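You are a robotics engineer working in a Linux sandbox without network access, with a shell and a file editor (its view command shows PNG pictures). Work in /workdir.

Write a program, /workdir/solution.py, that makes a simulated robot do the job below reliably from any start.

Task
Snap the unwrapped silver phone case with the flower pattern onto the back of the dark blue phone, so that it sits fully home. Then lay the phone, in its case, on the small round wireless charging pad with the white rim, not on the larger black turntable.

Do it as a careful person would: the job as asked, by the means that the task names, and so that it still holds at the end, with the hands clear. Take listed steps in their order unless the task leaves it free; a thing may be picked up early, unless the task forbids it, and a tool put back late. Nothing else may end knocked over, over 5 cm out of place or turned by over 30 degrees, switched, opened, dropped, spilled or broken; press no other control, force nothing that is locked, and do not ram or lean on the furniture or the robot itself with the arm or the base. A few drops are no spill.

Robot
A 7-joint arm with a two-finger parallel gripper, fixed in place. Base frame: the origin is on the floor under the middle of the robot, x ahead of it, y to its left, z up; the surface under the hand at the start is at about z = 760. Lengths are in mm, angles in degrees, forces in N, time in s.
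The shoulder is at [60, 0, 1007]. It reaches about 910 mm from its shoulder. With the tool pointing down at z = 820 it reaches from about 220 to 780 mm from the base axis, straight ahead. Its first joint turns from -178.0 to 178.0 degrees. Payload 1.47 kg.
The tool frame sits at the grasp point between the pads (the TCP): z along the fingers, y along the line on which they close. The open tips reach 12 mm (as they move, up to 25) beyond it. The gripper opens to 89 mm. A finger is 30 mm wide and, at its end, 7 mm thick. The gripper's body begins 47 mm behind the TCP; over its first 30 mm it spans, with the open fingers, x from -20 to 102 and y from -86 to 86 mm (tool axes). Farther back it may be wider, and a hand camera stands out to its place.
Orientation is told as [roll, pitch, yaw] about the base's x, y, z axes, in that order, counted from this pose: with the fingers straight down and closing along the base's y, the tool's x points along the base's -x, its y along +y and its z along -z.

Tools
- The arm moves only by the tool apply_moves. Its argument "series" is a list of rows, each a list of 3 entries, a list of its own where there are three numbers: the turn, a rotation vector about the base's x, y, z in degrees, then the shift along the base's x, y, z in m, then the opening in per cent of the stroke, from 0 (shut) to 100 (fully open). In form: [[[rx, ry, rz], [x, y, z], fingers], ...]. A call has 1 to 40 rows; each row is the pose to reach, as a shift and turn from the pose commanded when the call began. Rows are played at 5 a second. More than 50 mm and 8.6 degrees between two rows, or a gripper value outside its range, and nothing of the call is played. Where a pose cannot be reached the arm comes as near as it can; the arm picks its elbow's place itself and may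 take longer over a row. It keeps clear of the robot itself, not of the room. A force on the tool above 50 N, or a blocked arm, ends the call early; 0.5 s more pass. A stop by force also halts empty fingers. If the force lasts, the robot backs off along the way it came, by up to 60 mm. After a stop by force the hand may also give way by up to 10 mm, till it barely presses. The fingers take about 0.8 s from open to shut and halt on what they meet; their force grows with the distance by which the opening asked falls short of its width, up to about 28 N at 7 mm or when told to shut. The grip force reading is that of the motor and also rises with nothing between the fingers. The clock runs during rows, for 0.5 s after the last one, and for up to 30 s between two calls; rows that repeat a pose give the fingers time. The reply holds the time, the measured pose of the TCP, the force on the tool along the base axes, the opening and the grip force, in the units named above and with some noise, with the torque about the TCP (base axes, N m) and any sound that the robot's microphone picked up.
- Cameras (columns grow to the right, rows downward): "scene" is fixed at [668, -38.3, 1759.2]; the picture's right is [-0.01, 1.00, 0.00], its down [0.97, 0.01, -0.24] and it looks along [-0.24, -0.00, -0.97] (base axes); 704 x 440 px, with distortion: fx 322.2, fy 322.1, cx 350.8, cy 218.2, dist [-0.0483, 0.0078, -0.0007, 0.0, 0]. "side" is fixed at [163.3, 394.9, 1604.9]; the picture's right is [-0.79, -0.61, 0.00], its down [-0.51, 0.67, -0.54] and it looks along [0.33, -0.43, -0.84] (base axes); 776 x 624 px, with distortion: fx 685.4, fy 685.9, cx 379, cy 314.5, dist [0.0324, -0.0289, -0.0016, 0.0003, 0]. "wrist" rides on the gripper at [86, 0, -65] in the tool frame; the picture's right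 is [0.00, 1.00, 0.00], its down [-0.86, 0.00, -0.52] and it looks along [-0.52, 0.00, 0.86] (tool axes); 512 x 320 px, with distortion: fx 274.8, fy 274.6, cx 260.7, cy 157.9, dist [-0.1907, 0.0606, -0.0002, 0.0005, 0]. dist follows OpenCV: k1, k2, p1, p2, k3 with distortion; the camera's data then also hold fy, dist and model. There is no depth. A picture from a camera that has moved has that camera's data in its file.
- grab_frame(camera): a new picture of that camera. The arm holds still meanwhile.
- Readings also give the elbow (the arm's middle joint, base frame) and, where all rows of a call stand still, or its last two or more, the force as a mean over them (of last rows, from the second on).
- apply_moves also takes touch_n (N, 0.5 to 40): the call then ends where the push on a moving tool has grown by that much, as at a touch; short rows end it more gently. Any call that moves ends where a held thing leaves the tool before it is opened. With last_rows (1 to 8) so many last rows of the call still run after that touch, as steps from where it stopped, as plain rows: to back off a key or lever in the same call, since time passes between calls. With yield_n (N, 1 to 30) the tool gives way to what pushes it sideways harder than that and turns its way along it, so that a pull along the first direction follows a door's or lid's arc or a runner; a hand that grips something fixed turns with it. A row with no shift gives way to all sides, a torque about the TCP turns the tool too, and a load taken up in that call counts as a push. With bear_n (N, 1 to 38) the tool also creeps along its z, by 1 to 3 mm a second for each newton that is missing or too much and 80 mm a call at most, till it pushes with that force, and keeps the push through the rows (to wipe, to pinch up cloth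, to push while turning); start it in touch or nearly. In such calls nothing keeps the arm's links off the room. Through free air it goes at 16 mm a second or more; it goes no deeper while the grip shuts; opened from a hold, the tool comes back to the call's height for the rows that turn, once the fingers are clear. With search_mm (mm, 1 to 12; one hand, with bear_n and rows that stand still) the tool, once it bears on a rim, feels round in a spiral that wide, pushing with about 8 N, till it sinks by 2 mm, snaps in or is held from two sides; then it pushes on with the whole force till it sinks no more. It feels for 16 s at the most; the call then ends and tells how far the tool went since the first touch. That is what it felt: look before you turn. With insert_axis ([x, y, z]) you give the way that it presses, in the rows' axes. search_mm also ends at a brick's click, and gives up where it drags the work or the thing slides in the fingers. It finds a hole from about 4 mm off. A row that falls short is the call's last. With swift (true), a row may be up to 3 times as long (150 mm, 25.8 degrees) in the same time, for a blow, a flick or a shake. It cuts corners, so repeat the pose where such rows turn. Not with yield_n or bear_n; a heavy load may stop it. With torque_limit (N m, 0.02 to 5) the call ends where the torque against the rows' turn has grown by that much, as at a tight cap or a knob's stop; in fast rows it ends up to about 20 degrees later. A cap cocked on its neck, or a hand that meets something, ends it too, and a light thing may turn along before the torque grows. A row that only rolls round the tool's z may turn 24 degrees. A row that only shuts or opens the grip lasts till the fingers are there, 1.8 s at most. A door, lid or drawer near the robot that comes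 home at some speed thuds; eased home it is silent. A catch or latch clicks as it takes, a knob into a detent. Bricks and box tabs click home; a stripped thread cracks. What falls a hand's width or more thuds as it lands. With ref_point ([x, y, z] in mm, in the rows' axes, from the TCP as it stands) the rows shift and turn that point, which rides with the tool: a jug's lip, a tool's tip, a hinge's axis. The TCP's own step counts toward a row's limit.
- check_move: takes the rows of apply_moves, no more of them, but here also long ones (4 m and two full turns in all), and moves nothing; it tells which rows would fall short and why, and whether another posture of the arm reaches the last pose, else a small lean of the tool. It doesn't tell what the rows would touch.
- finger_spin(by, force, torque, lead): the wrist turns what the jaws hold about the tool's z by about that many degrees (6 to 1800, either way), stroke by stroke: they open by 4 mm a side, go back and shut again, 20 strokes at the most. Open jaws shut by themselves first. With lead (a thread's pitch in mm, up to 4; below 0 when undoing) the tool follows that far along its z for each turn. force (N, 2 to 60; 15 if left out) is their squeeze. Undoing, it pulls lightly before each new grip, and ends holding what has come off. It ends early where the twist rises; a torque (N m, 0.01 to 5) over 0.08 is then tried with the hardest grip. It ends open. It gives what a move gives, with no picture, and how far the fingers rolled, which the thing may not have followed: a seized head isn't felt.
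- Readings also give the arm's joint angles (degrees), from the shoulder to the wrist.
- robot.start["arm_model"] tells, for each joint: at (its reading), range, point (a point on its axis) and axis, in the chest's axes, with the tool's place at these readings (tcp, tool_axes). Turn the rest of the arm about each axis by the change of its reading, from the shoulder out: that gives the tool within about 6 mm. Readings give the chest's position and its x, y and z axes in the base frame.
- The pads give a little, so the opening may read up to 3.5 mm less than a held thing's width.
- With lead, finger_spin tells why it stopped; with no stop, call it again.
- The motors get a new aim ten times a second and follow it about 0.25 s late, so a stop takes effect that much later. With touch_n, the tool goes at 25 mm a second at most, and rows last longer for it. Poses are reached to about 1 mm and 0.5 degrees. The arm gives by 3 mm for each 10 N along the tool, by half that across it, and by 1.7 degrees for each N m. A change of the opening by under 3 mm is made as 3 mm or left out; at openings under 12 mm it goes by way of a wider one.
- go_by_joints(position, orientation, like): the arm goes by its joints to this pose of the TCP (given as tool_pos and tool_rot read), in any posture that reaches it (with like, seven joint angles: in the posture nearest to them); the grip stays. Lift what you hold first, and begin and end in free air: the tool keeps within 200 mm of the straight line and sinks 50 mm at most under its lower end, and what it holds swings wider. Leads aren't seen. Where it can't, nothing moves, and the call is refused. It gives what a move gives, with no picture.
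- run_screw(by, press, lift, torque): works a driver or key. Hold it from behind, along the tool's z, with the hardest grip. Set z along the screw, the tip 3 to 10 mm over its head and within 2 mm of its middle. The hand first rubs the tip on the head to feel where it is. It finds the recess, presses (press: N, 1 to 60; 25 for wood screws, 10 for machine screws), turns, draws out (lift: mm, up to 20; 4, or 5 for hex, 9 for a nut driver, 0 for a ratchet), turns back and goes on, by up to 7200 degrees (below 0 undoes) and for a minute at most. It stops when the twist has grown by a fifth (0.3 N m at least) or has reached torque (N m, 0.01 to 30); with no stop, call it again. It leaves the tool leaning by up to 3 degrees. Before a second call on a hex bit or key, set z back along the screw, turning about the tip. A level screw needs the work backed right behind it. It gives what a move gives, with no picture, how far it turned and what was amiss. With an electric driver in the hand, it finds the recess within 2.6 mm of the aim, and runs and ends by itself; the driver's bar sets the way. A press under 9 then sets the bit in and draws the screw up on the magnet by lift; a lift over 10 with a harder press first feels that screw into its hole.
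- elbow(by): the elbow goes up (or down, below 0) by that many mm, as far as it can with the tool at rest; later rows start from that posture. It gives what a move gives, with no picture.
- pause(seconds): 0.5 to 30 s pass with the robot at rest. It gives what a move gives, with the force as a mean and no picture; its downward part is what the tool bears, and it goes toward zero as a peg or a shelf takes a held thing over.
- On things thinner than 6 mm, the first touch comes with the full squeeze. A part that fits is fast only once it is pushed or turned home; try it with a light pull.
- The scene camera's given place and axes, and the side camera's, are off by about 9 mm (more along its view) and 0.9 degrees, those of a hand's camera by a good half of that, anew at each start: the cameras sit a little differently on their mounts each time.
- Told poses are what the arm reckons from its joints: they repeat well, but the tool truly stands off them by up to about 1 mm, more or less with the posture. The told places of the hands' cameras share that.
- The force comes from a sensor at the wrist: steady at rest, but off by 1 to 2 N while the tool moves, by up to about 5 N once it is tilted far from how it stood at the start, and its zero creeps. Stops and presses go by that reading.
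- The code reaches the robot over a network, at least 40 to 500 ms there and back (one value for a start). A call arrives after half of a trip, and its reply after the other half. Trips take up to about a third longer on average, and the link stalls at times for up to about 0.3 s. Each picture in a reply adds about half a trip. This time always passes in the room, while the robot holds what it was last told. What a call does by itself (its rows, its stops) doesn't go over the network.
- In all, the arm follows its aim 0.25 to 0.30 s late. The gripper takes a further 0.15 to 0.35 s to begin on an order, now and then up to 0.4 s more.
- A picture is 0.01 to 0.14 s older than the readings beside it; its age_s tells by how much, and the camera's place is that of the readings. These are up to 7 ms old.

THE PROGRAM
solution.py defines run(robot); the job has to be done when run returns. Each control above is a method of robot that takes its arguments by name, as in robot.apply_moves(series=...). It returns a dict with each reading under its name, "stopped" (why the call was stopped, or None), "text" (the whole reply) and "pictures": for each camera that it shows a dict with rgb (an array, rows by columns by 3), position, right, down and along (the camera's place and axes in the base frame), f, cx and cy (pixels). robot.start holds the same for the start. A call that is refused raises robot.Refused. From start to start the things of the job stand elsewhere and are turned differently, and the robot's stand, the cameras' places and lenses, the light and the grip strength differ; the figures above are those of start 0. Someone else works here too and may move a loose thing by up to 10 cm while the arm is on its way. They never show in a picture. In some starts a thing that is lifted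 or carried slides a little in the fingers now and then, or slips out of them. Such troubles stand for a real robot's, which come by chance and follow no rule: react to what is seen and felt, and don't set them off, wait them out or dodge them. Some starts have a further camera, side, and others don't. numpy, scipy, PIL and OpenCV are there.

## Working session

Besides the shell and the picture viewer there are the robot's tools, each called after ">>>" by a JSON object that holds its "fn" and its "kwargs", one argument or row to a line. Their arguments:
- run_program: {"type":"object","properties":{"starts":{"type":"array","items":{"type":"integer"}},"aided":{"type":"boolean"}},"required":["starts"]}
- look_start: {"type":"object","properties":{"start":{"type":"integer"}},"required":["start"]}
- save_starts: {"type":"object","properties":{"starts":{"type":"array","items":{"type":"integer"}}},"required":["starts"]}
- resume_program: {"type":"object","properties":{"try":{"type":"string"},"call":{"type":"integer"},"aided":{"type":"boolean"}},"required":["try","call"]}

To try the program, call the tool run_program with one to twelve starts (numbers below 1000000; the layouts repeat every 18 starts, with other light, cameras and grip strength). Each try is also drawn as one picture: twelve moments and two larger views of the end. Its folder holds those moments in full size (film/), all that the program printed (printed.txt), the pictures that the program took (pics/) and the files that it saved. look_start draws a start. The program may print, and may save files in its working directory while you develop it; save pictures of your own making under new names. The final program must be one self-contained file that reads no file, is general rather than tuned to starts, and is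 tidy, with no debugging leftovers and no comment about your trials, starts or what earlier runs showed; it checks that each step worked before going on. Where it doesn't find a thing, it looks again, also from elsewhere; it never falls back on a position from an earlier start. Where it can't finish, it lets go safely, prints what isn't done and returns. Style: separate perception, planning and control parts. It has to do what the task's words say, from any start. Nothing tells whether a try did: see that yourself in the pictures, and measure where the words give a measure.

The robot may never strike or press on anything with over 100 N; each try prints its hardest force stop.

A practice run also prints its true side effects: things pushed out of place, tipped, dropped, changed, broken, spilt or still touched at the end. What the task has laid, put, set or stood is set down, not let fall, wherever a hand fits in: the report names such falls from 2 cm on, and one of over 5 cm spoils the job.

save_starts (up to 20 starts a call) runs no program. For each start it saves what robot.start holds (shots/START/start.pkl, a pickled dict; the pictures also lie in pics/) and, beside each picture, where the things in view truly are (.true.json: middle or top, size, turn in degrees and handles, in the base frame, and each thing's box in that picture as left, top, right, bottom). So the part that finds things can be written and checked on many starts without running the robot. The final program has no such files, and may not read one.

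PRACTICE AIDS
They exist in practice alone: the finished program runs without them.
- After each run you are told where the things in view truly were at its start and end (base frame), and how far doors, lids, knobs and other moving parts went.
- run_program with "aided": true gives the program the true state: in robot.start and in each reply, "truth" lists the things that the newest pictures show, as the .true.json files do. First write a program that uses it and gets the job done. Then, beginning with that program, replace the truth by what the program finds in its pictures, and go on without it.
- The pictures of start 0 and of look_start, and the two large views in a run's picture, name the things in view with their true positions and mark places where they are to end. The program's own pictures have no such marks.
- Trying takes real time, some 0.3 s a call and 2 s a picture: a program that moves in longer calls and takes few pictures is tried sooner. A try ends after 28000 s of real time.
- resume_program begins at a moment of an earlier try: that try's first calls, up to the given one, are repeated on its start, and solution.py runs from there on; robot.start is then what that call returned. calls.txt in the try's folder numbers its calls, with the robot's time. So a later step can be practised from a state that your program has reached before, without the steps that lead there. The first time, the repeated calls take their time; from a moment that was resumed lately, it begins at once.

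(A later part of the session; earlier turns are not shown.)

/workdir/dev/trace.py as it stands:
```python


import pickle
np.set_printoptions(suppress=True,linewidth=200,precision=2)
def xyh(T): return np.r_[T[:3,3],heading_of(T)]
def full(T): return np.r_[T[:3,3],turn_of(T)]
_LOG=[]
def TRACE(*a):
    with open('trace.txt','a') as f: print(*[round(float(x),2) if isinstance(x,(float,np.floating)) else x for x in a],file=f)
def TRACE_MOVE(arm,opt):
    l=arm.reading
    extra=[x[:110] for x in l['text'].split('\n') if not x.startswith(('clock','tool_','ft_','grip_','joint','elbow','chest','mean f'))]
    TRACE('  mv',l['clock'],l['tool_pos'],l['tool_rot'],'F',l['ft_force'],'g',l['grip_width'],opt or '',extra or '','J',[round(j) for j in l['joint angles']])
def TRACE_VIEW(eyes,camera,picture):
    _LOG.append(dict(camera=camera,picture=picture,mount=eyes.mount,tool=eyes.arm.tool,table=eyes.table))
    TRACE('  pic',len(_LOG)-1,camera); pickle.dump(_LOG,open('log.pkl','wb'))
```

```bash
cd /workdir && cat dev/build.sh && wc -l dev/p*.py && cat dev/p1_base.py dev/p2_see.py
```

```text
cd /workdir; cat dev/p1_base.py dev/p2_see.py dev/p3_plan.py dev/p4_act.py dev/trace.py $1 > solution.py; python3 -c "import ast;ast.parse(open('solution.py').read())"
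  131 dev/p1_base.py
  365 dev/p2_see.py
  116 dev/p3_plan.py
  507 dev/p4_act.py
  479 dev/p4_old.py
   29 dev/petal.py
 1627 total
"""Snap the silver flower case onto the blue phone, then lay the phone on the charging pad.

Lengths are in mm, angles in degrees, forces in N. A pose is a 4 x 4 matrix in the base frame.
The frames of the case and of the phone sit in the middle of their backs, with x towards the
head (the camera end) and z out of the back.
"""
from functools import lru_cache

import cv2
import numpy as np
from scipy.optimize import least_squares
from scipy.spatial.transform import Rotation

# ======================================================================================
# The things of the job, and geometry
# ======================================================================================

TABLE_Z = 760.0
CASE_HALF = (74.5, 43.0)
CASE_HEIGHT = 11.5
CASE_BACK = 2.0                  # thickness of the case's back
SNAP_TRAVEL = 1.2                # how much higher the case rests on the phone before it snaps
WINDOW = (52.3, -5.6)            # middle of the phone's camera window and of the case's cut-out
FLASH = (52.3, -0.8)             # the phone's flash, in that window
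PHONE_HALF = (72.4, 40.7)
PHONE_HEIGHT = 9.0
PHONE_CORNER = 11.0
PAD_RADIUS = 49.0
PAD_FACE_RADIUS = 42.5           # the grey face inside the white rim
PAD_HEIGHT = 9.0

# The petals printed on the case, as ellipses: x, y, half axes, direction.
PETALS = np.array([
    (18.07, 26.72, 3.6, 2.4, 106), (27.22, 22.93, 3.5, 2.7, 16), (14.34, 21.76, 3.0, 2.2, 144),
    (25.75, 15.05, 4.1, 2.7, 132), (16.94, 13.84, 3.7, 2.7, 58), (-14.21, 11.45, 4.1, 2.7, 69),
    (-20.72, 9.64, 4.0, 2.7, 124), (33.93, 4.22, 6.3, 4.6, 72), (-39.17, 1.91, 6.3, 4.2, 70),
    (23.13, 0.82, 6.6, 4.5, 129), (-23.66, 2.16, 4.0, 2.8, 174), (-49.26, -1.03, 6.8, 4.5, 133),
    (-8.85, 1.60, 3.4, 2.7, 144), (-15.66, -4.22, 4.4, 3.0, 82), (19.46, -11.10, 6.5, 4.5, 1),
    (-28.97, -12.95, 6.4, 4.3, 156), (-53.14, -13.36, 6.9, 4.9, 7), (32.68, -20.65, 6.7, 4.6, 82),
    (-39.50, -23.00, 7.1, 4.9, 84), (62.29, -19.85, 4.1, 2.4, 113), (3.67, -20.89, 4.5, 3.0, 3),
    (54.48, -26.21, 2.9, 1.9, 31), (-10.10, -29.23, 4.8, 3.2, 45), (0.42, -30.68, 5.0, 3.5, 113),
    (-7.65, -14.19, 4.6, 3.0, 60), (-12.93, -19.73, 4.1, 3.4, 0),
])
PETAL_POINTS = np.c_[PETALS[:, :2], np.zeros(len(PETALS))]


def pose(position=(0, 0, 0), turn=(0, 0, 0)):
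    """A pose from a position and a rotation vector."""
    result = np.eye(4)
    result[:3, :3] = Rotation.from_rotvec(turn, degrees=True).as_matrix()
    result[:3, 3] = position
    return result


def flat_pose(x, y, z, heading):
    return pose((x, y, z), (0, 0, heading))


def transform(frame, points):
    return np.asarray(points, float) @ frame[:3, :3].T + frame[:3, 3]


def inverse(frame):
    return np.linalg.inv(frame)


def heading_of(frame):
    return np.degrees(np.arctan2(frame[1, 0], frame[0, 0]))


def tilt_of(frame):
    return np.degrees(np.arccos(np.clip(frame[2, 2], -1, 1)))


def turn_of(frame):
    return Rotation.from_matrix(frame[:3, :3]).as_rotvec(degrees=True)


def levelled(frame, z=None):
    return flat_pose(*frame[:2, 3], frame[2, 3] if z is None else z, heading_of(frame))


def raised(frame, height):
    return pose((0, 0, height)) @ frame


def wrap(angle):
    return (angle + 180) % 360 - 180


def difference(a, b):
    """Distance and angle between two poses."""
    return np.linalg.norm(a[:3, 3] - b[:3, 3]), np.linalg.norm(turn_of(inverse(a) @ b))


def distance_between(a, b):
    """Distance between two poses, seen from above."""
    return np.linalg.norm(a[:2, 3] - b[:2, 3])


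def grid(half_x, half_y, step):
    """Points of the plane z = 0, laid out like a picture: x along the columns, y down the rows."""
    x, y = np.meshgrid(np.arange(-half_x, half_x + 1e-6, step),
                       np.arange(-half_y, half_y + 1e-6, step))
    return np.stack([x, y, np.zeros_like(x)], axis=-1)


def box_distance(points, half, corner=0.0):
    """Signed distance of points from a rectangle with rounded corners."""
    beyond = np.abs(points[..., :2]) - np.subtract(half, corner)
    return (np.linalg.norm(np.maximum(beyond, 0), axis=-1)
            + np.minimum(beyond.max(axis=-1), 0) - corner)


def box_outline(half, corner, step):
    """Points and outward normals round a rectangle with rounded corners."""
    inner = np.subtract(half, corner)
    angles = np.arange(step / corner / 2, 2 * np.pi, step / corner)
    arcs = np.c_[np.cos(angles), np.sin(angles)]
    points, normals = list(np.sign(arcs) * inner + corner * arcs), list(arcs)
    for side in (1, -1):
        for x in np.arange(-inner[0] + step / 2, inner[0], step):
            points.append((x, side * half[1]))
            normals.append((0, side))
        for y in np.arange(-inner[1] + step / 2, inner[1], step):
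            points.append((side * half[0], y))
            normals.append((side, 0))
    zeros = np.zeros(len(points))
    return np.c_[points, zeros], np.c_[normals, zeros]


# ======================================================================================
# Perception
# ======================================================================================

class View:
    """A picture with its camera. `mount` corrects the told pose of the camera."""

    def __init__(self, picture, mount=None):
        self.rgb = np.asarray(picture["rgb"], np.float32)[..., :3]
        self.focal = np.array([picture["f"], picture.get("fy", picture["f"])])
        self.centre = np.array([picture["cx"], picture["cy"]])
        self.dist = np.asarray(picture.get("dist", np.zeros(5)), float)
        axes = np.array([picture["right"], picture["down"], picture["along"]]).T
        self.told = pose(picture["position"], Rotation.from_matrix(axes).as_rotvec(degrees=True))
        self.camera = self.told if mount is None else self.told @ mount
        self.eye = self.camera[:3, 3]

    def project(self, points, camera=None):
        camera = self.camera if camera is None else camera
        local = (points - camera[:3, 3]) @ camera[:3, :3]
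        depth = np.maximum(local[..., 2], 1.0)
        x, y = np.clip(local[..., 0] / depth, -2, 2), np.clip(local[..., 1] / depth, -2, 2)
        k1, k2, p1, p2, k3 = self.dist
        r2 = x * x + y * y
        gain = np.maximum(1 + r2 * (k1 + r2 * (k2 + r2 * k3)), 0.6)
        bent = np.stack([x * gain + 2 * p1 * x * y + p2 * (r2 + 2 * x * x),
                         y * gain + p1 * (r2 + 2 * y * y) + 2 * p2 * x * y], axis=-1)
        return bent * self.focal + self.centre

    def shows(self, points, margin=2):
        pixels = self.project(points)
        size = np.array(self.rgb.shape[1::-1])
        return np.all((pixels >= margin) & (pixels <= size - 1 - margin), axis=-1)

    def sample(self, points):
        """The colours at a two-dimensional array of points."""
        pixels = self.project(points).astype(np.float32)
        return cv2.remap(self.rgb, pixels[..., 0], pixels[..., 1], cv2.INTER_CUBIC,
                         borderMode=cv2.BORDER_REPLICATE).clip(0, 255)

    def pixel_size(self, point):
        return np.linalg.norm(np.asarray(point) - self.eye) / self.focal[0]

    def cast(self, points, z):
        """Where the rays through these points meet the height z."""
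        rays = points - self.eye
        return self.eye + rays * ((z - self.eye[2]) / rays[..., 2])[..., None]


def blur(image, sigma):
    return cv2.GaussianBlur(image.astype(np.float32), (0, 0), max(sigma, 0.3))


def best_matches(score_at, headings, points, count, spacing=40):
    """The best separate peaks (score, pose) of score maps over the given points and headings."""
    scores = np.array([score_at(heading) for heading in headings])
    best, which = scores.max(axis=0), scores.argmax(axis=0)
    peaks = []
    for _ in range(count):
        at = np.unravel_index(best.argmax(), best.shape)
        peaks.append((float(best[at]), flat_pose(*points[at], headings[which[at]])))
        best[np.linalg.norm(points - points[at], axis=-1) < spacing] = -1
    return peaks


def correlate(image, kernel):
    return cv2.filter2D(image, -1, kernel.astype(np.float32), borderType=cv2.BORDER_REPLICATE)


def masked_match(image, pattern, mask, floor):
    """Normalised correlation with a pattern inside a mask. `floor` mutes blank parts."""
    weight = mask / mask.sum()
    pattern = pattern - (pattern * weight).sum()
    pattern = pattern / np.sqrt((pattern ** 2 * weight).sum())
    variance = correlate(image ** 2, weight) - correlate(image, weight) ** 2
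    return correlate(image, pattern * weight) / np.sqrt(np.maximum(variance, 0) + floor ** 2)


def edges_along(view, points, normals, reach, signal):
    """The innermost clear rise of signal(rgb) along each normal: its point, and whether found."""
    step = min(reach / 25, 0.4)
    offsets = np.arange(-reach, reach + 1e-6, step)
    lines = points[:, None] + normals[:, None] * offsets[:, None]
    along = np.cross((0, 0, 1), normals)[:, None]
    profile = np.mean([signal(view.sample(lines + along * s)) for s in (-0.6, 0, 0.6)], axis=0)
    width = max(0.5 * view.pixel_size(points.mean(axis=0)), 0.3) / step
    smooth = cv2.GaussianBlur(profile, (int(6 * width) | 1, 1), width)
    slope = np.gradient(smooth, axis=1)
    inner = slope[:, 1:-1]
    peaks = ((inner >= slope[:, :-2]) & (inner > slope[:, 2:])
             & (inner > 0.5 * slope.max(axis=1, keepdims=True)))
    index = peaks.argmax(axis=1) + 1
    rows = np.arange(len(points))
    rise = smooth[rows, np.minimum(index + int(2 * width), len(offsets) - 1)] \
        - smooth[rows, np.maximum(index - int(2 * width), 0)]
    found = peaks.any(axis=1) & (rise > 0.08)
    found &= view.shows(lines[:, 0]) & view.shows(lines[:, -1])
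    return lines[rows, index], found


def log_red(rgb):
    return np.log(rgb[..., 0] + 12)


# ---- the case, known by its print ----------------------------------------------------

PRINT_STEP = 0.4
PRINT_GRID = grid(72, 40, PRINT_STEP)


def petal_distances(points):
    """Rough signed distance of points from each petal."""
    result = []
    for x, y, a, b, direction in PETALS:
        local = transform(inverse(flat_pose(x, y, 0, direction)), points)
        scaled = np.hypot(local[..., 0] / a, local[..., 1] / b)
        result.append(np.where(scaled < 0.5, -b / 2, np.hypot(local[..., 0], local[..., 1])
                               * (1 - 1 / np.maximum(scaled, 0.5))))
    return np.array(result)


@lru_cache(maxsize=None)
def petal_windows(margin):
    """For each petal, the cells of PRINT_GRID within the margin that are nearest to it."""
    distances = petal_distances(PRINT_GRID)
    owner = np.where(distances.min(axis=0) < margin, distances.argmin(axis=0), -1)
    return [np.nonzero(owner == i) for i in range(len(PETALS))]


@lru_cache(maxsize=None)
def print_pattern(heading, step):
    """The print seen from above at a heading, and the part of the back to compare."""
    points = transform(flat_pose(0, 0, 0, -heading), grid(78, 78, step))
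    ink = np.clip(0.5 - petal_distances(points).min(axis=0) / step, 0, 1)
    mask = box_distance(points, (66, 36), 8) < 0
    return ink, mask & (box_distance(points - (*WINDOW, 0), (10, 17)) > 0)


def ink_and_ground(view, points, step):
    """Brightness at the points, and the brightness that the silver would have without print."""
    shade = blur(view.sample(points)[..., 1:].mean(axis=-1), 0.3 / step)
    size = int(14 / step) | 1
    disc = cv2.getStructuringElement(cv2.MORPH_ELLIPSE, (size, size))
    return shade, cv2.morphologyEx(shade, cv2.MORPH_CLOSE, disc)


def match_print(view, frame, half, headings, count=1, step=2):
    """The best matches (score, pose) of the print in the plane of a frame, near its origin."""
    local = grid(*half, step)
    points = transform(frame, local)
    shade, ground = ink_and_ground(view, points, step)
    dark = blur(np.clip(1 - shade / (ground + 4), 0, 0.5) * view.shows(points), 1.2 / step)
    softness = np.hypot(1.2, 0.5 * view.pixel_size(frame[:3, 3])) / step

    def score_at(heading):
        ink, mask = print_pattern(heading, step)
        return masked_match(dark, blur(ink, softness), mask, 0.025)

    return [(score, frame @ at) for score, at in best_matches(score_at, headings, local, count)]


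def petal_pixels(view, case, margin):
    """Where the petals' middles are in the picture, near to where this pose has them."""
    shade, ground = ink_and_ground(view, transform(case, PRINT_GRID), PRINT_STEP)
    middles, seen = PETAL_POINTS.copy(), np.zeros(len(PETALS), bool)
    for i, window in enumerate(petal_windows(margin)):
        silver, ink = ground[window], np.percentile(shade[window], 10)
        darkness = (silver - shade[window]) / np.maximum(silver - ink, 1)
        weight = np.clip((darkness - 0.35) / 0.3, 0, 1)
        area = weight.sum() * PRINT_STEP ** 2 / (np.pi * PETALS[i, 2] * PETALS[i, 3])
        if 0.55 < area < 1.6 and ink < 0.87 * np.median(silver):
            middles[i], seen[i] = weight @ PRINT_GRID[window] / weight.sum(), True
    points = transform(case, middles)
    return view.project(points), seen & view.shows(points, margin=10)


def fit_print(view, case):
    """Refine a near pose of the case in all six freedoms: (pose, pixels, seen), or None."""
    for margin in (3.0, 3.0, 2.0, 1.3, 1.3):
        pixels, seen = petal_pixels(view, case, margin)
        if seen.sum() < 9:
            return None

        def misfit(x):
            moved = case @ pose(x[:3], x[3:])
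            return (view.project(transform(moved, PETAL_POINTS[seen])) - pixels[seen]).ravel()

        fit = least_squares(misfit, np.zeros(6), loss="soft_l1", f_scale=0.3)
        case = case @ pose(fit.x[:3], fit.x[3:])
    limit = max(0.7, 0.45 / view.pixel_size(case[:3, 3]))
    fitting = np.linalg.norm(fit.fun.reshape(-1, 2), axis=1) < limit
    seen[seen] = fitting
    return (case, pixels, seen) if fitting.sum() >= max(9, len(fitting) / 2) else None


def track_case(view, guess):
    """The case near a guessed pose, as fit_print gives it, or None."""
    found = fit_print(view, guess)
    if found:
        return found
    matches = [match for dz in (0, 8, -8, 16) for match in
               match_print(view, guess @ pose((0, 0, dz)), (130, 130), range(0, 360, 4))]
    for score, case in sorted(matches, key=lambda match: -match[0])[:2]:
        found = fit_print(view, case) if score > 0.3 else None
        if found:
            return found
    return None


def fit_mount(sightings, case):
    """The hand camera's mount error from sightings (view, pixels, seen) of the lying case.

    Gives the correction, the pose of the case and the remaining misfit in pixels.
    """
    def misfit(x):
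        mount, points = pose(x[:3], x[3:6]), transform(flat_pose(*x[6:]), PETAL_POINTS)
        errors = [(view.project(points[seen], view.told @ mount) - pixels[seen]).ravel()
                  for view, pixels, seen in sightings]
        return np.concatenate(errors + [x[:3] / 50, x[3:6] / 5])

    start = np.r_[np.zeros(6), case[:3, 3], heading_of(case)]
    fit = least_squares(misfit, start, loss="soft_l1", f_scale=0.3)
    return pose(fit.x[:3], fit.x[3:6]), flat_pose(*fit.x[6:]), np.sqrt(np.mean(fit.fun ** 2))


# ---- the bare phone, known by its colour, outline and camera window --------------------

def match_phone(view, frame, half, count=1, step=2):
    """The best matches (score, pose) of a phone-sized, steel blue patch; head or tail is open."""
    local = grid(*half, step)
    points = transform(frame, local)
    visible = view.shows(points)
    colour = np.log(blur(view.sample(points), 0.7) + 8)
    colour -= np.median(np.log(view.rgb[::4, ::4].reshape(-1, 3) + 8), axis=0)
    blue, green = colour[..., 2] - colour[..., 0], colour[..., 1] - colour[..., 0]
    contrast = np.clip(blue - 0.5 * colour[..., 0], -0.5, 1.2) * visible

    def score_at(heading):
        near = transform(flat_pose(0, 0, 0, -heading), grid(96, 96, step))
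        distance = box_distance(near, PHONE_HALF, PHONE_CORNER)
        body = (distance < -3) / (distance < -3).sum()
        sides = []
        for axis, sign in ((0, 1), (0, -1), (1, 1), (1, -1)):
            side = (sign * near[..., axis] > PHONE_HALF[axis] - 12) \
                & (np.abs(near[..., 1 - axis]) < PHONE_HALF[1 - axis] - 12)
            inside, outside = side & (distance < 0), side & (distance > 0) & (distance < 10)
            sides.append(correlate(contrast, inside / inside.sum() - outside / outside.sum()))
        blueness = correlate(blue, body)
        hue = correlate(green, body) / np.maximum(blueness, 0.05)
        return ((np.min(sides, axis=0) + np.mean(sides, axis=0)) / 2 * visible
                * np.clip(blueness / 0.35, 0, 1) * np.exp(-((hue - 0.48) / 0.3) ** 2))

    peaks = best_matches(score_at, range(0, 180, 4), local, count)
    return [(score, frame @ at) for score, at in peaks]


def outline_shift(view, points, normals):
    """How far out the rounded edge appears in the plane of the back, and how surely it does."""
    rays = points - view.eye
    slope = (rays * normals).sum(axis=-1) / -rays[:, 2]
    return -0.5 - slope * np.where(slope > 0, 2.5, 6.0), 1 / (1 + 2 * slope ** 2)


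def fit_phone(view, phone):
    """Refine a near pose of the lying phone on its outline: (pose, share that agrees)."""
    points, normals = box_outline(PHONE_HALF, PHONE_CORNER, 1.0)
    z, x = phone[2, 3], np.r_[phone[:2, 3], heading_of(phone)]
    for reach in (7.0, 3.0, 2.5):
        frame = flat_pose(*x[:2], z, x[2])
        at, out = transform(frame, points), normals @ frame[:3, :3].T
        shift, weight = outline_shift(view, at, out)
        edges, found = edges_along(view, at + shift[:, None] * out, out, reach, log_red)
        if found.sum() < 150:
            return phone, 0.0

        def misfit(v):
            local = transform(inverse(flat_pose(*v[:2], z, v[2])), edges[found])
            return (box_distance(local, PHONE_HALF, PHONE_CORNER) - shift[found]) * weight[found]

        x = least_squares(misfit, x, loss="cauchy", f_scale=reach / 6).x
    return flat_pose(*x[:2], z, x[2]), (np.abs(misfit(x)) < 0.8).sum() / view.shows(at).sum()


def window_contrast(view, phone):
    """How much the place of the camera window differs in colour from the blue round it."""
    local = grid(10, 15, 0.5)
    points = transform(phone @ pose((*WINDOW, 0)), local)
    if not view.shows(points).all():
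        return 0.0
    colour = np.log(view.sample(points) + 8)
    distance = box_distance(local, (4.8, 10.3), 4.8)
    change = np.linalg.norm(colour - np.median(colour[distance > 2], axis=0), axis=-1)
    return np.mean(change[distance < -0.5]) - np.mean(change[distance > 2])


def orient_phone(view, phone):
    """The pose with x towards the camera window, or None if neither end shows one."""
    ends = [phone, phone @ pose(turn=(0, 0, 180))]
    contrast = [window_contrast(view, end) for end in ends]
    head = int(np.argmax(contrast))
    return ends[head] if contrast[head] > max(contrast[1 - head], 0) + 0.15 else None


def align_on_flash(view, phone):
    """The phone's pose, shifted to where its flash shows, or None if it shows nowhere near."""
    local = grid(9, 9, 0.2)
    red = log_red(view.sample(transform(phone @ pose((*FLASH, 0)), local)))
    near = grid(4.4, 4.4, 0.2)
    radius, bearing = np.hypot(near[..., 0], near[..., 1]), np.arctan2(near[..., 1], near[..., 0])
    spot, contrasts = radius < 2.1, []
    for quarter in range(4):
        ring = (radius > 2.6) & (radius < 4.2) & ((bearing + np.pi) // (np.pi / 2) % 4 == quarter)
        contrasts.append(correlate(red, spot / spot.sum() - ring / ring.sum()))
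    within = np.linalg.norm(local, axis=-1) < 3.5
    best = np.unravel_index((np.mean(contrasts, axis=0) * within).argmax(), red.shape)
    TRACE("flash", local[best], np.min(contrasts, axis=0)[best])
    return phone @ pose(local[best]) if np.min(contrasts, axis=0)[best] > 0.15 else None


def phone_in_case(view, case):
    """Whether the phone's flash shows at its place in the case's cut-out."""
    expected = case @ pose((0, 0, -CASE_BACK))
    phone = align_on_flash(view, expected)
    return phone is not None and difference(phone, expected)[0] < 2


# ---- the charging pad, known by its size, grey face and white rim ----------------------

def match_pad(view, frame, half, count=1, step=2):
    """The best matches (score, pose) of the pad in the plane of a frame."""
    local = grid(*half, step)
    points = transform(frame, local)
    red = blur(log_red(view.sample(points)), 0.5)
    near = grid(60, 60, step)
    radius, bearing = np.hypot(near[..., 0], near[..., 1]), np.arctan2(near[..., 1], near[..., 0])
    sectors = []
    for sector in range(8):
        part = ((bearing + np.pi) // (np.pi / 4)) % 8 == sector
        rim = part & (radius > PAD_FACE_RADIUS) & (radius < PAD_RADIUS)
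        face = part & (radius > 26) & (radius < PAD_FACE_RADIUS - 2)
        around = part & (radius > PAD_RADIUS + 1) & (radius < PAD_RADIUS + 7)
        over_face = correlate(red, rim / rim.sum() - face / face.sum())
        over_table = correlate(red, rim / rim.sum() - around / around.sum())
        sectors.append(np.minimum(over_face, 0.3) + np.clip(over_table, -1, 0.1))
    score = np.sort(sectors, axis=0)[:4].mean(axis=0) * view.shows(points)
    return [(value, frame @ at) for value, at in best_matches(lambda _: score, [0], local, count)]


def fit_pad(view, pad):
    """Refine a near pose of the pad on the inner edge of its rim, or None."""
    angles = np.radians(np.arange(0, 360, 4))
    normals = np.c_[np.cos(angles), np.sin(angles), np.zeros(len(angles))]
    x = np.r_[pad[:2, 3], PAD_FACE_RADIUS]
    for reach in (6.0, 3.0):
        points = np.r_[x[:2], pad[2, 3]] + x[2] * normals
        edges, found = edges_along(view, points, normals, reach, log_red)
        if found.sum() < 45:
            return None
        fit = least_squares(lambda v: np.linalg.norm(edges[found, :2] - v[:2], axis=1) - v[2],
                            x, loss="cauchy", f_scale=0.5)
        x = fit.x
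    round_enough = (np.abs(fit.fun) < 1).sum() >= 45 and abs(x[2] - PAD_FACE_RADIUS) < 3
    return flat_pose(*x[:2], pad[2, 3], 0) if round_enough else None
```

```bash
cd /workdir && cat dev/p3_plan.py dev/p4_act.py
```

```text
# ======================================================================================
# Planning
# ======================================================================================

SHOULDER = np.array([60.0, 0.0, 1007.0])
WRIST_REACH = 632.0              # shoulder to wrist, with the elbow still a little bent
TOOL_TO_WRIST = (-76.0, 0.0, -247.0)
OPEN_TIPS, SHUT_TIPS = 12.5, 25.0    # how far the fingertips reach beyond the TCP
FINGER_HALF_WIDTH = 15.0
TIP_CLEARANCE = 2.4              # fingertips over the table in a grip
CARRY_HEIGHT = 17.0              # underside of a carried thing over the table
TRAVEL_HEIGHT = 65.0             # TCP of the empty hand over the table
NEAR_EDGE_X = 360.0              # a case nearer than this is close to the table's edge
HALF_TURN = pose(turn=(0, 0, 180))
WORK_AREA = ((520.0, 150.0), (440, 560))     # middle and half size of where things are sought


def bearing_of(frame):
    """Direction from the shoulder to a pose."""
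    return np.degrees(np.arctan2(frame[1, 3] - SHOULDER[1], frame[0, 3] - SHOULDER[0]))


def twist_of(frame):
    """Heading of a pose, counted from straight away from the shoulder."""
    return wrap(heading_of(frame) - bearing_of(frame))


def facing_out(frame, twist=0.0):
    """A level pose at the same place that heads away from the shoulder."""
    return flat_pose(*frame[:3, 3], bearing_of(frame) + twist)


def outer_end(frame):
    """The pose or its half turn, whichever heads more away from the shoulder."""
    return frame if abs(twist_of(frame)) <= 90 else frame @ HALF_TURN


def tool_over(frame, height, lean=0.0, ahead=0.0):
    """The tool pointing down on a frame, its camera on the +x side, the fingers leaning to +x."""
    return frame @ pose((ahead, 0, height), (0, -lean, 0)) @ pose(turn=(180, 0, 0))


def grip_pose(frame, lean=0.0):
    """The tool with its open fingers down along the sides of the case, about its middle."""
    sin, cos = np.sin(np.radians(lean)), np.cos(np.radians(lean))
    lowest = OPEN_TIPS * cos + FINGER_HALF_WIDTH * sin
    return tool_over(frame, lowest + TIP_CLEARANCE - CASE_HEIGHT, lean, ahead=lean / 5)


def calibration_poses(case):
    """Views of the case that differ in distance, heading and lean, as the mount fit needs."""
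    return [tool_over(facing_out(case, twist), height, lean, ahead)
            for twist, height, lean, ahead in ((0, 120, 0, 20), (-80, 70, 0, 0), (-60, 60, 30, -10),
                                               (0, 55, 0, 0), (60, 60, 30, -10), (80, 70, 0, 0))]


def survey_poses():
    """Poses from which the hand camera looks straight down on the parts of the work area."""
    return [tool_over(flat_pose(*SHOULDER[:2], TABLE_Z, bearing), 260, 30, distance)
            for bearing, distance in ((-20, 420), (25, 420), (60, 450), (30, 660), (-5, 660))]


def peeking_place(phone, eye_in_case):
    """Where to hold the case so that the camera sees the phone's flash through the cut-out."""
    height = CASE_HEIGHT + CARRY_HEIGHT - PHONE_HEIGHT
    ray = eye_in_case - (*FLASH, 0)
    return phone @ pose(ray * height / ray[2])


def viewing_pose(case):
    """The tool pose for a close look at the lying case."""
    lean = lean_to_reach(case)
    end = case if abs(twist_of(case)) < 120 and not lean else outer_end(case)
    return tool_over(end, 60, lean, ahead=-lean)


def place_before(pad):
    """A place on the free strip of table between the robot and the pad, in line with both."""
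    return pad @ pose((-230, 0, 0))


def lean_to_reach(case):
    """The least outward lean of the tool with which it reaches the case at this pose."""
    for lean in range(0, 40, 2):
        wrist = transform(grip_pose(outer_end(levelled(case)), lean), TOOL_TO_WRIST)
        if np.linalg.norm(wrist - SHOULDER) < WRIST_REACH:
            return lean
    return 40


def spots_near(place):
    """A place on the table, and others about it in case it is taken."""
    return [pose(shift) @ place for shift in ((0, 0, 0), (0, 110, 0), (120, 0, 0), (120, 110, 0))]


def way_out(case, side):
    """The way to slide a case that is hemmed in on one side, but not out to the table's edge."""
    along, across = outer_end(levelled(case))[:3, 0], levelled(case)[:3, 1]
    return next(way for way in (-side * across, along, -along)
                if way[0] > -0.3 or case[0, 3] > NEAR_EDGE_X)


def path_rows(start, goal, wrist_angle, step):
    """Turns and shifts from start to goal, going round the way that the wrist joint allows."""
    swing = wrap(heading_of(goal) - heading_of(start))
    if abs(swing) > 20:
        twist = wrap(twist_of(start) + wrist_angle) - wrist_angle
        swing = twist_of(goal) - twist + wrap(bearing_of(goal) - bearing_of(start))
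    rest = turn_of(pose(turn=(0, 0, -swing)) @ goal @ inverse(start))
    shift = goal[:3, 3] - start[:3, 3]
    count = int(np.ceil(max(1, np.linalg.norm(shift) / step,
                            (abs(swing) + np.linalg.norm(rest)) / 8)))
    return [(turn_of(pose(turn=(0, 0, swing * part)) @ pose(turn=rest * part)), shift * part)
            for part in np.arange(1, count + 1) / count]


# ======================================================================================
# Control
# ======================================================================================

OPEN, SHUT = 100.0, 0.0
TOOL_AT_ZERO = np.diag([-1.0, 1.0, -1.0])
MOST_ROWS = 30
MOST_STEPS = 12


class Setback(Exception):
    """A step did not work out. The job goes on from a fresh look."""


class Blocked(Setback):
    """A finger has come down on something at the case's +y or -y side."""

    def __init__(self, side):
        super().__init__("the fingers do not get down beside the case")
        self.side = side


class Arm:
    """Moves the tool to poses and keeps the newest readings."""

    def __init__(self, robot):
        self.robot = robot
        self.reading = robot.start
        self.fingers = OPEN
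        self.snaps = 0

    @property
    def tool(self):
        turn = Rotation.from_euler("xyz", self.reading["tool_rot"], degrees=True)
        result = pose(self.reading["tool_pos"])
        result[:3, :3] = turn.as_matrix() @ TOOL_AT_ZERO
        return result

    @property
    def grips(self):
        """Whether the fingers, told to shut, are held apart by something as wide as the case."""
        return (self.fingers == SHUT and self.reading["grip_width"] > 80
                and "left the tool" not in (self.reading["stopped"] or ""))

    def _series(self, rows):
        return [[turn.tolist(), (shift / 1000).tolist(), self.fingers] for turn, shift in rows]

    def _rows_to(self, goal, step):
        return path_rows(self.tool, goal, self.reading["joint angles"][6], step)

    def _play(self, rows, **options):
        self.reading = self.robot.apply_moves(series=self._series(rows), **options)
        self.snaps += sum("snap" in line for line in self.reading["text"].splitlines()
                          if line.startswith("heard"))
        TRACE_MOVE(self, options)
        return self.reading["stopped"]

    def stay(self, seconds, **options):
        return self._play([(np.zeros(3), np.zeros(3))] * round(5 * seconds), **options)

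    def load(self):
        """The weight that the tool bears, but for the zero of the sensor."""
        self.reading = self.robot.pause(seconds=0.6)
        TRACE("load", self.reading["ft_force"], self.reading["ft_torque"])
        return -self.reading["ft_force"][2]

    def reaches(self, goal):
        verdict = self.robot.check_move(series=self._series(self._rows_to(goal, 45)[-40:]))
        TRACE("check", verdict["text"])
        return "fall short" not in verdict["text"]

    def go(self, goal, step=40, **options):
        """Move as near to the goal as the arm gets."""
        for _ in range(4):
            rows = self._rows_to(goal, step)
            stopped = self._play(rows[:MOST_ROWS], **options)
            if stopped and "short" not in stopped:
                raise Setback(stopped)
            if len(rows) <= MOST_ROWS:
                return

    def settle(self, goal, step=40):
        """Move to a pose that has to be met closely."""
        self.go(goal, step)
        for _ in range(3):
            miss = (goal[:3, 3] - self.tool[:3, 3]) * (1, 1, 0.3)
            if np.linalg.norm(miss) < 0.5 and difference(goal, self.tool)[1] < 0.35:
                return
            self.go(pose(0.75 * miss) @ self.tool
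                    @ pose(turn=0.75 * turn_of(inverse(self.tool) @ goal)))
        distance, angle = difference(goal, self.tool)
        if distance > 3 or angle > 2:
            raise Setback("the arm cannot reach the pose")

    def feel(self, goal, force, step=3):
        """Move slowly until the tool meets something. Tells whether it did."""
        return bool(self._play(self._rows_to(goal, step)[:40], touch_n=force))

    def rise_to(self, z, step=15):
        if self.tool[2, 3] < z - 2:
            self.go(raised(self.tool, z - self.tool[2, 3]), step)

    def set_fingers(self, fingers):
        if fingers != self.fingers:
            self.fingers = fingers
            self.stay(1.2 if self.reading["grip_width"] < 80 else 0.6)

    def unfold_to(self, goal):
        """Go to a pose by the joints, ending with the elbow up and the wrist in mid range."""
        self.rise_to(TABLE_Z + 250, step=40)
        turn = Rotation.from_matrix(goal[:3, :3] @ TOOL_AT_ZERO).as_euler("xyz", degrees=True)
        try:
            self.reading = self.robot.go_by_joints(
                position=goal[:3, 3].tolist(), orientation=turn.tolist(),
                like=[float(bearing_of(goal)), -15, 0, 130, 0, 65, 0])
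        except self.robot.Refused:
            self.go(goal)


class Eyes:
    """Takes pictures, and moves the arm to where it sees the things well."""

    def __init__(self, robot, arm):
        self.robot, self.arm = robot, arm
        self.fixed = [name for name in ("scene", "side") if name in robot.start["pictures"]]
        self.mount = None
        self.table = TABLE_Z
        self.pad_sighting = []

    def view(self, camera="wrist"):
        picture = self.robot.grab_frame(camera=camera)["pictures"][camera]
        TRACE_VIEW(self, camera, picture)
        return View(picture, self.mount if camera == "wrist" else None)

    def spot(self, thing, view):
        """Rough poses of a thing in one picture, the likeliest first."""
        middle, half = WORK_AREA
        plane = pose((*middle, self.table + 10))
        if thing == "case":
            matches, least = match_print(view, plane, half, range(0, 360, 6), 2), 0.52
        elif thing == "phone":
            matches, least = match_phone(view, plane, half, 2), 0.3
        else:
            matches, least = match_pad(view, plane, half, 2), 0.28
        TRACE("spot", thing, [(round(s, 2), xyh(f)) for s, f in matches])
        return [frame for score, frame in matches if score > least]

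    def search(self, thing, last=None):
        """Rough poses of a thing: where it last was, then what each camera shows from each side."""
        if last is not None:
            yield last
        for camera in self.fixed:
            yield from self.spot(thing, self.view(camera))
        for tool in survey_poses():
            self.travel(tool)
            for camera in self.fixed + ["wrist"]:
                yield from self.spot(thing, self.view(camera))
        raise Setback(f"the {thing} is not to be seen")

    def travel(self, tool):
        """Take the empty, open hand to a pose, clear of the things on the table."""
        self.arm.rise_to(self.table + TRAVEL_HEIGHT)
        self.arm.set_fingers(OPEN)
        self.arm.go(tool)

    def calibrate(self):
        """Find the hand camera's mount error from several views of the case. Gives the case."""
        for rough in self.search("case"):
            self.arm.unfold_to(tool_over(facing_out(rough), 240))
            found = track_case(self.view(), rough)
            if found:
                break
        case, sightings = levelled(found[0]), []
        for tool in calibration_poses(levelled(case, TABLE_Z + CASE_HEIGHT)):
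            self.arm.go(tool)
            view = self.view()
            found = track_case(view, case)
            if not found:
                raise Setback("lost sight of the case while calibrating the hand camera")
            sightings.append((view, *found[1:]))
        mount, case, misfit = fit_mount(sightings, case)
        TRACE("mount", full(mount), xyh(case), misfit)
        if misfit > 0.45 or abs(case[2, 3] - CASE_HEIGHT - TABLE_Z) > 10:
            raise Setback("the views of the case disagree")
        self.mount, self.table = mount, case[2, 3] - CASE_HEIGHT
        return case

    def find_case(self, last):
        """The case's pose from close by, and whether the phone shows in it."""
        for case in self.search("case", last):
            for _ in range(3):
                self.travel(viewing_pose(levelled(case)))
                view = self.view()
                found = track_case(view, case)
                if not found:
                    break
                moved, case = difference(found[0], case), found[0]
                if moved[0] < 15 and moved[1] < 15:
                    TRACE("case", full(case))
                    return case, phone_in_case(view, case)

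    def find_phone(self, last):
        """The bare phone's pose from close by."""
        for phone in self.search("phone", last):
            phone = levelled(phone, self.table + PHONE_HEIGHT)
            for twist in (0, 50, -50):
                self.travel(tool_over(outer_end(phone @ pose(turn=(0, 0, twist))), 95))
                view = self.view()
                score, phone = match_phone(view, phone, (150, 150))[0]
                if score < 0.15:
                    break
                phone, agreement = fit_phone(view, phone)
                oriented = orient_phone(view, phone)
                TRACE("phone", score, xyh(phone), agreement, oriented is not None)
                if agreement > 0.75 and oriented is not None:
                    return oriented

    def find_pad(self, last):
        """The pose of the pad's top from close by."""
        for pad in self.search("pad", last):
            pad = levelled(pad, self.table + PAD_HEIGHT)
            self.travel(tool_over(facing_out(pad), 130, 28, -70))
            view = self.view()
            score, pad = match_pad(view, pad, (150, 150))[0]
            pad = fit_pad(view, pad) if score > 0.25 else None
            TRACE("pad", score, None if pad is None else xyh(pad))
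            if pad is not None:
                return facing_out(pad)

    def pad_has_moved(self):
        """Whether the scene camera shows the pad elsewhere than when this was last asked."""
        before, self.pad_sighting = self.pad_sighting, self.spot("pad", self.view("scene"))[:1]
        return (len(before) != len(self.pad_sighting)
                or any(difference(*pair)[0] > 6 for pair in zip(before, self.pad_sighting)))


class Hand:
    """Grips, carries, lays down and presses the case, with or without the phone in it."""

    def __init__(self, arm, eyes):
        self.arm, self.eyes = arm, eyes
        self.held = None             # pose of the held case in the tool frame
        self.end = np.eye(4)         # a half turn if the camera is at the tail of the held case
        self.empty_load = 0.0

    @property
    def case(self):
        return self.arm.tool @ self.held

    @property
    def front(self):
        """The held case's pose with x towards the hand camera. Goals are given for this pose."""
        return self.case @ self.end

    def tool_for(self, goal):
        return goal @ inverse(self.held @ self.end)

    def over_table(self, place, height=0.0):
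        return levelled(place, self.eyes.table + CASE_HEIGHT + height)

    def pick(self, case, lean, reverse):
        """Grip the case by its long sides. With `reverse`, the camera is at its tail."""
        self.end = HALF_TURN if reverse else np.eye(4)
        self.eyes.travel(raised(grip_pose(case @ self.end, lean), 55))
        for _ in range(4):
            self.arm.settle(pose(case[:3, 2] * 20) @ grip_pose(case @ self.end, lean), step=20)
            self.empty_load = self.arm.load()
            found = track_case(self.eyes.view(), case)
            if not found or difference(found[0], case)[0] > 25:
                raise Setback("the case is no longer under the hand")
            seen = found[0] if tilt_of(found[0]) > 2 else levelled(found[0])
            (shift, turn), case = difference(seen, case), seen
            TRACE("hover", full(found[0]), shift, turn)
            if shift < 0.7 and turn < 1:
                break
        grip = grip_pose(case @ self.end, lean)
        self.arm.feel(grip, 5)
        TRACE("down", full(inverse(grip) @ self.arm.tool))
        if difference(self.arm.tool, grip)[0] > 3:
            self.arm.stay(0.8, bear_n=6)
            TRACE("blocked", self.arm.reading["ft_torque"], self.arm.reading["ft_force"])
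            raise Blocked(np.sign(np.dot(self.arm.reading["ft_torque"], case[:3, 0])))
        self.held = inverse(self.arm.tool) @ case
        self.arm.set_fingers(SHUT)

    def check_hold(self):
        """Check the grip's width, and see how the case sits in it now. Gives the picture."""
        if not self.arm.grips:
            raise Setback("the case is not in the fingers")
        view = self.eyes.view()
        found = track_case(view, self.case)
        TRACE("held", found and full(inverse(self.case) @ found[0]), found and found[2].sum(), self.arm.reading["grip_width"])
        if found:
            shift, turn = difference(found[0], self.case)
            if shift > 12 or turn > 15:
                raise Setback("the case has slid in the fingers")
            self.held = inverse(self.arm.tool) @ found[0]
        return view

    def holds_phone(self):
        """Whether the lifted case is as heavy as it is with the phone in it."""
        return self.arm.load() - self.empty_load > 1.0

    def lift(self):
        """Raise the held case to the height at which it is carried. Gives a picture of it."""
        rise = self.over_table(self.case, CARRY_HEIGHT)[2, 3] - self.case[2, 3]
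        self.arm.go(raised(self.arm.tool, max(rise, 5)), step=8)
        return self.check_hold()

    def carry(self, place):
        """Take the held case low over the table to above a place. Gives a picture of it."""
        self.arm.go(self.tool_for(self.over_table(place, CARRY_HEIGHT)), step=15)
        return self.check_hold()

    def lower(self, goal, force=4):
        """Lower the held case until it rests. Tells whether it came down as far as the goal."""
        self.arm.feel(self.tool_for(raised(goal, -4)), force)
        TRACE("lowered", self.case[2, 3] - goal[2, 3])
        return self.case[2, 3] - goal[2, 3] < 2.5

    def release(self):
        """Open and draw the fingers up. Gives where the case was left."""
        case, self.held = self.case, None
        self.arm.set_fingers(OPEN)
        self.arm.go(raised(self.arm.tool, 20), step=7)
        return case

    def put_down(self, place):
        """Lay the held case at a place, or near it if something is in the way there."""
        for spot in spots_near(outer_end(place)):
            self.carry(spot)
            if self.lower(self.over_table(spot)):
                return self.release()
            self.lift()
        raise Setback("there is no free place for the case")

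    def touch(self, case, ahead=0.0):
        """Set the shut fingertips on the case's back."""
        above = tool_over(outer_end(levelled(case)), SHUT_TIPS + 12, ahead=ahead)
        self.arm.go(above)
        self.arm.set_fingers(SHUT)
        if not self.arm.feel(raised(above, -18), 3):
            raise Setback("the case is not under the fingertips")

    def press(self, case, ahead, forces):
        """Push on the case's back, harder step by step. Tells whether it was heard to snap."""
        snaps = self.arm.snaps
        self.touch(case, ahead)
        for force in forces:
            if self.arm.stay(1.4, bear_n=force):
                break
        self.arm.go(raised(self.arm.tool, 25), step=4)
        TRACE("pressed", self.arm.snaps - snaps)
        return self.arm.snaps > snaps

    def slide(self, case, shift):
        """Drag the lying case over the table with the fingertips."""
        self.touch(case)
        self.arm.go(pose(shift) @ self.arm.tool, step=3, bear_n=5)
        self.arm.go(raised(self.arm.tool, 20), step=5)


class Job:
    """Looks at the case, does the step that is due, and so on until nothing is left."""

    def __init__(self, robot):
        self.arm = Arm(robot)
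        self.eyes = Eyes(robot, self.arm)
        self.hand = Hand(self.arm, self.eyes)
        self.case = self.phone = self.pad = None     # where each was last seen or left
        self.free_place = None                       # where the case has lain on the bare table
        self.pressed = False

    def step(self):
        """Do the next step. Tells whether the job is done."""
        if self.eyes.mount is None:
            self.case = self.free_place = self.eyes.calibrate()
        self.case, phone_inside = self.eyes.find_case(self.case)
        height = self.case[2, 3] - CASE_HEIGHT - self.eyes.table
        level = tilt_of(self.case) < 2
        from_pad = np.inf if self.pad is None else distance_between(self.case, self.pad)
        self.pressed &= phone_inside
        if self.pressed and level and from_pad < 8 and abs(height - PAD_HEIGHT) < 3:
            return True
        if from_pad < 140:
            self.move_case(place_before(self.pad))
        elif not level or height > 4.5:
            self.move_case(self.free_place)
        elif self.pressed:
            self.lay_on_pad()
        elif phone_inside:
            self.press_home()
        else:
            self.put_case_on_phone()
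        return False

    def take_case(self, lean=0.0, reverse=False):
        """Grip and lift the case. Where a finger has no room, slide the case away from there."""
        try:
            self.hand.pick(self.case, lean, reverse)
        except Blocked as block:
            case, _ = self.eyes.find_case(self.case)
            if difference(case, self.case)[0] < 3:
                self.hand.slide(case, 30 * way_out(case, block.side))
            raise
        return self.hand.lift()

    def move_case(self, place):
        """Take the case from where it lies badly to a free place on the table."""
        self.take_case(lean_to_reach(self.case), reverse=abs(twist_of(self.case)) > 90)
        self.case = self.hand.put_down(place)

    def put_case_on_phone(self):
        """Lower the case over the phone's back, head to head, and leave it resting there."""
        hand, last_seen = self.hand, self.phone
        try:
            self.phone = self.eyes.find_phone(self.phone)
        except Setback:
            self.move_case(spots_near(self.case)[1])         # the case may be what hides it
            raise
        seen_twice = last_seen is not None and difference(last_seen, self.phone)[0] < 2
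        view = self.take_case()
        self.free_place = hand.case
        for _ in range(3):
            view = hand.carry(peeking_place(self.phone, transform(inverse(hand.case), view.eye)))
            phone = align_on_flash(view, self.phone)
            if phone is None and not seen_twice:
                break
            seat = raised(self.phone if phone is None else phone, CASE_BACK + SNAP_TRAVEL)
            self.arm.settle(hand.tool_for(raised(seat, 12)), step=15)
            if hand.lower(seat, force=6):
                self.case = hand.release()
                return
            view = hand.lift()
        self.case = hand.put_down(self.free_place)
        raise Setback("the case does not meet the phone where it was")

    def press_home(self):
        """Press the middle; if no snap is heard, press harder, and near both ends as well."""
        if not self.hand.press(self.case, 0, (12, 22, 30)):
            for ahead in (0, -32, 32):
                self.hand.press(self.case, ahead, (12, 22, 30, 37))
        self.pressed = True

    def lay_on_pad(self):
        """Carry the phone in its case to the pad, leaning the tool as far as the reach needs."""
        hand, eyes = self.hand, self.eyes
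        eyes.pad_has_moved()
        self.pad = eyes.find_pad(self.pad)
        goal, before = raised(self.pad, CASE_HEIGHT), place_before(self.pad)
        eyes.travel(tool_over(before, 90))
        lean = lean_to_reach(goal)
        can_lean = self.arm.reaches(grip_pose(outer_end(self.case), lean))
        TRACE("lean", lean, can_lean)
        self.take_case(lean if can_lean else 0, reverse=abs(twist_of(self.case)) > 90)
        if not hand.holds_phone():
            self.pressed = False
            raise Setback("the phone does not come up with the case")
        hand.carry(flat_pose(*before[:3, 3], heading_of(hand.front)))
        hand.carry(before)
        if not can_lean or eyes.pad_has_moved():
            self.case = hand.put_down(before)
            return
        hand.carry(goal)
        self.arm.settle(hand.tool_for(raised(goal, 7)))
        hand.lower(goal)
        self.case = hand.release()

    def let_go(self):
        """Set down whatever is held, and take the open hand up."""
        hand = self.hand
        if hand.held is not None:
            if self.arm.grips:
                hand.lower(hand.over_table(hand.front))
            self.case = hand.release()
        self.arm.rise_to(self.eyes.table + TRAVEL_HEIGHT)
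        self.arm.set_fingers(OPEN)

    def withdraw(self):
        self.let_go()
        self.arm.go(pose((-40, 0, 70)) @ self.arm.tool)


def attempt(robot, action):
    """Gives what the action gives, or None after a setback."""
    try:
        return action()
    except (Setback, robot.Refused) as trouble:
        print(f"Setback: {trouble}.")
        return None


def run(robot):
    job = Job(robot)
    done = False
    for _ in range(MOST_STEPS):
        done = attempt(robot, job.step)
        if done:
            break
        attempt(robot, job.let_go)
    attempt(robot, job.withdraw)
    if done:
        print("Done: the case is snapped on and the phone lies on the charging pad.")
    elif job.pressed:
        print("Not done: the case is pressed on, but the phone is not on the charging pad.")
    else:
        print("Not done: the case is not snapped on, and the phone is not on the charging pad.")
```

```bash
cd /workdir && cat dev/trace.py dev/tr.sh dev/dump.py; ls runs
```

```text
import pickle
np.set_printoptions(suppress=True,linewidth=200,precision=2)
def xyh(T): return np.r_[T[:3,3],heading_of(T)]
def full(T): return np.r_[T[:3,3],turn_of(T)]
_LOG=[]
def TRACE(*a):
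    with open('trace.txt','a') as f: print(*[round(float(x),2) if isinstance(x,(float,np.floating)) else x for x in a],file=f)
def TRACE_MOVE(arm,opt):
    l=arm.reading
    extra=[x[:110] for x in l['text'].split('\n') if not x.startswith(('clock','tool_','ft_','grip_','joint','elbow','chest','mean f'))]
    TRACE('  mv',l['clock'],l['tool_pos'],l['tool_rot'],'F',l['ft_force'],'g',l['grip_width'],opt or '',extra or '','J',[round(j) for j in l['joint angles']])
def TRACE_VIEW(eyes,camera,picture):
    _LOG.append(dict(camera=camera,picture=picture,mount=eyes.mount,tool=eyes.arm.tool,table=eyes.table))
    TRACE('  pic',len(_LOG)-1,camera); pickle.dump(_LOG,open('log.pkl','wb'))
grep -v '^  mv\|^spot\|^  pic\|^flash\|^hover\|^check' /workdir/runs/$1/trace.txt | head -${2:-40} | cut -c1-${3:-130}
import sys,pickle,cv2,numpy as np
# python3 dev/dump.py out.png cols scale run:idx ...
out,cols,scale=sys.argv[1],int(sys.argv[2]),float(sys.argv[3])
ims=[];cache={}
for a in sys.argv[4:]:
    r,ii=a.split(':')
    if r not in cache: cache[r]=pickle.load(open(f'/workdir/runs/{r}/log.pkl','rb'))
    for i in ii.split(','):
        im=np.asarray(cache[r][int(i)]['picture']['rgb'])[...,:3].astype(np.uint8)[...,::-1]
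        s=scale*512/im.shape[1]
        im=cv2.resize(im,None,fx=s,fy=s,interpolation=cv2.INTER_CUBIC)
        cv2.putText(im,f'{r}:{i}',(5,18),0,0.5,(0,0,255),1)
        ims.append(im)
H=max(i.shape[0] for i in ims);W=max(i.shape[1] for i in ims)
rows=(len(ims)+cols-1)//cols
M=np.zeros((rows*H,cols*W,3),np.uint8)
for k,im in enumerate(ims): M[k//cols*H:k//cols*H+im.shape[0],k%cols*W:k%cols*W+im.shape[1]]=im
cv2.imwrite(out,M)
002_start0
003_start0
004_start0
004_start13
004_start17
004_start4
004_start8
005_start2
006_start0
007_start0
008_start0
008_start2
009_start0
010_start0
010_start8
012_start0
012_start2
012_start3
012_start4
012_start5
012_start9
013_start1
013_start10
013_start11
013_start12
013_start6
013_start7
014_start1
015_start10
016_start5
017_start10
018_start106
```

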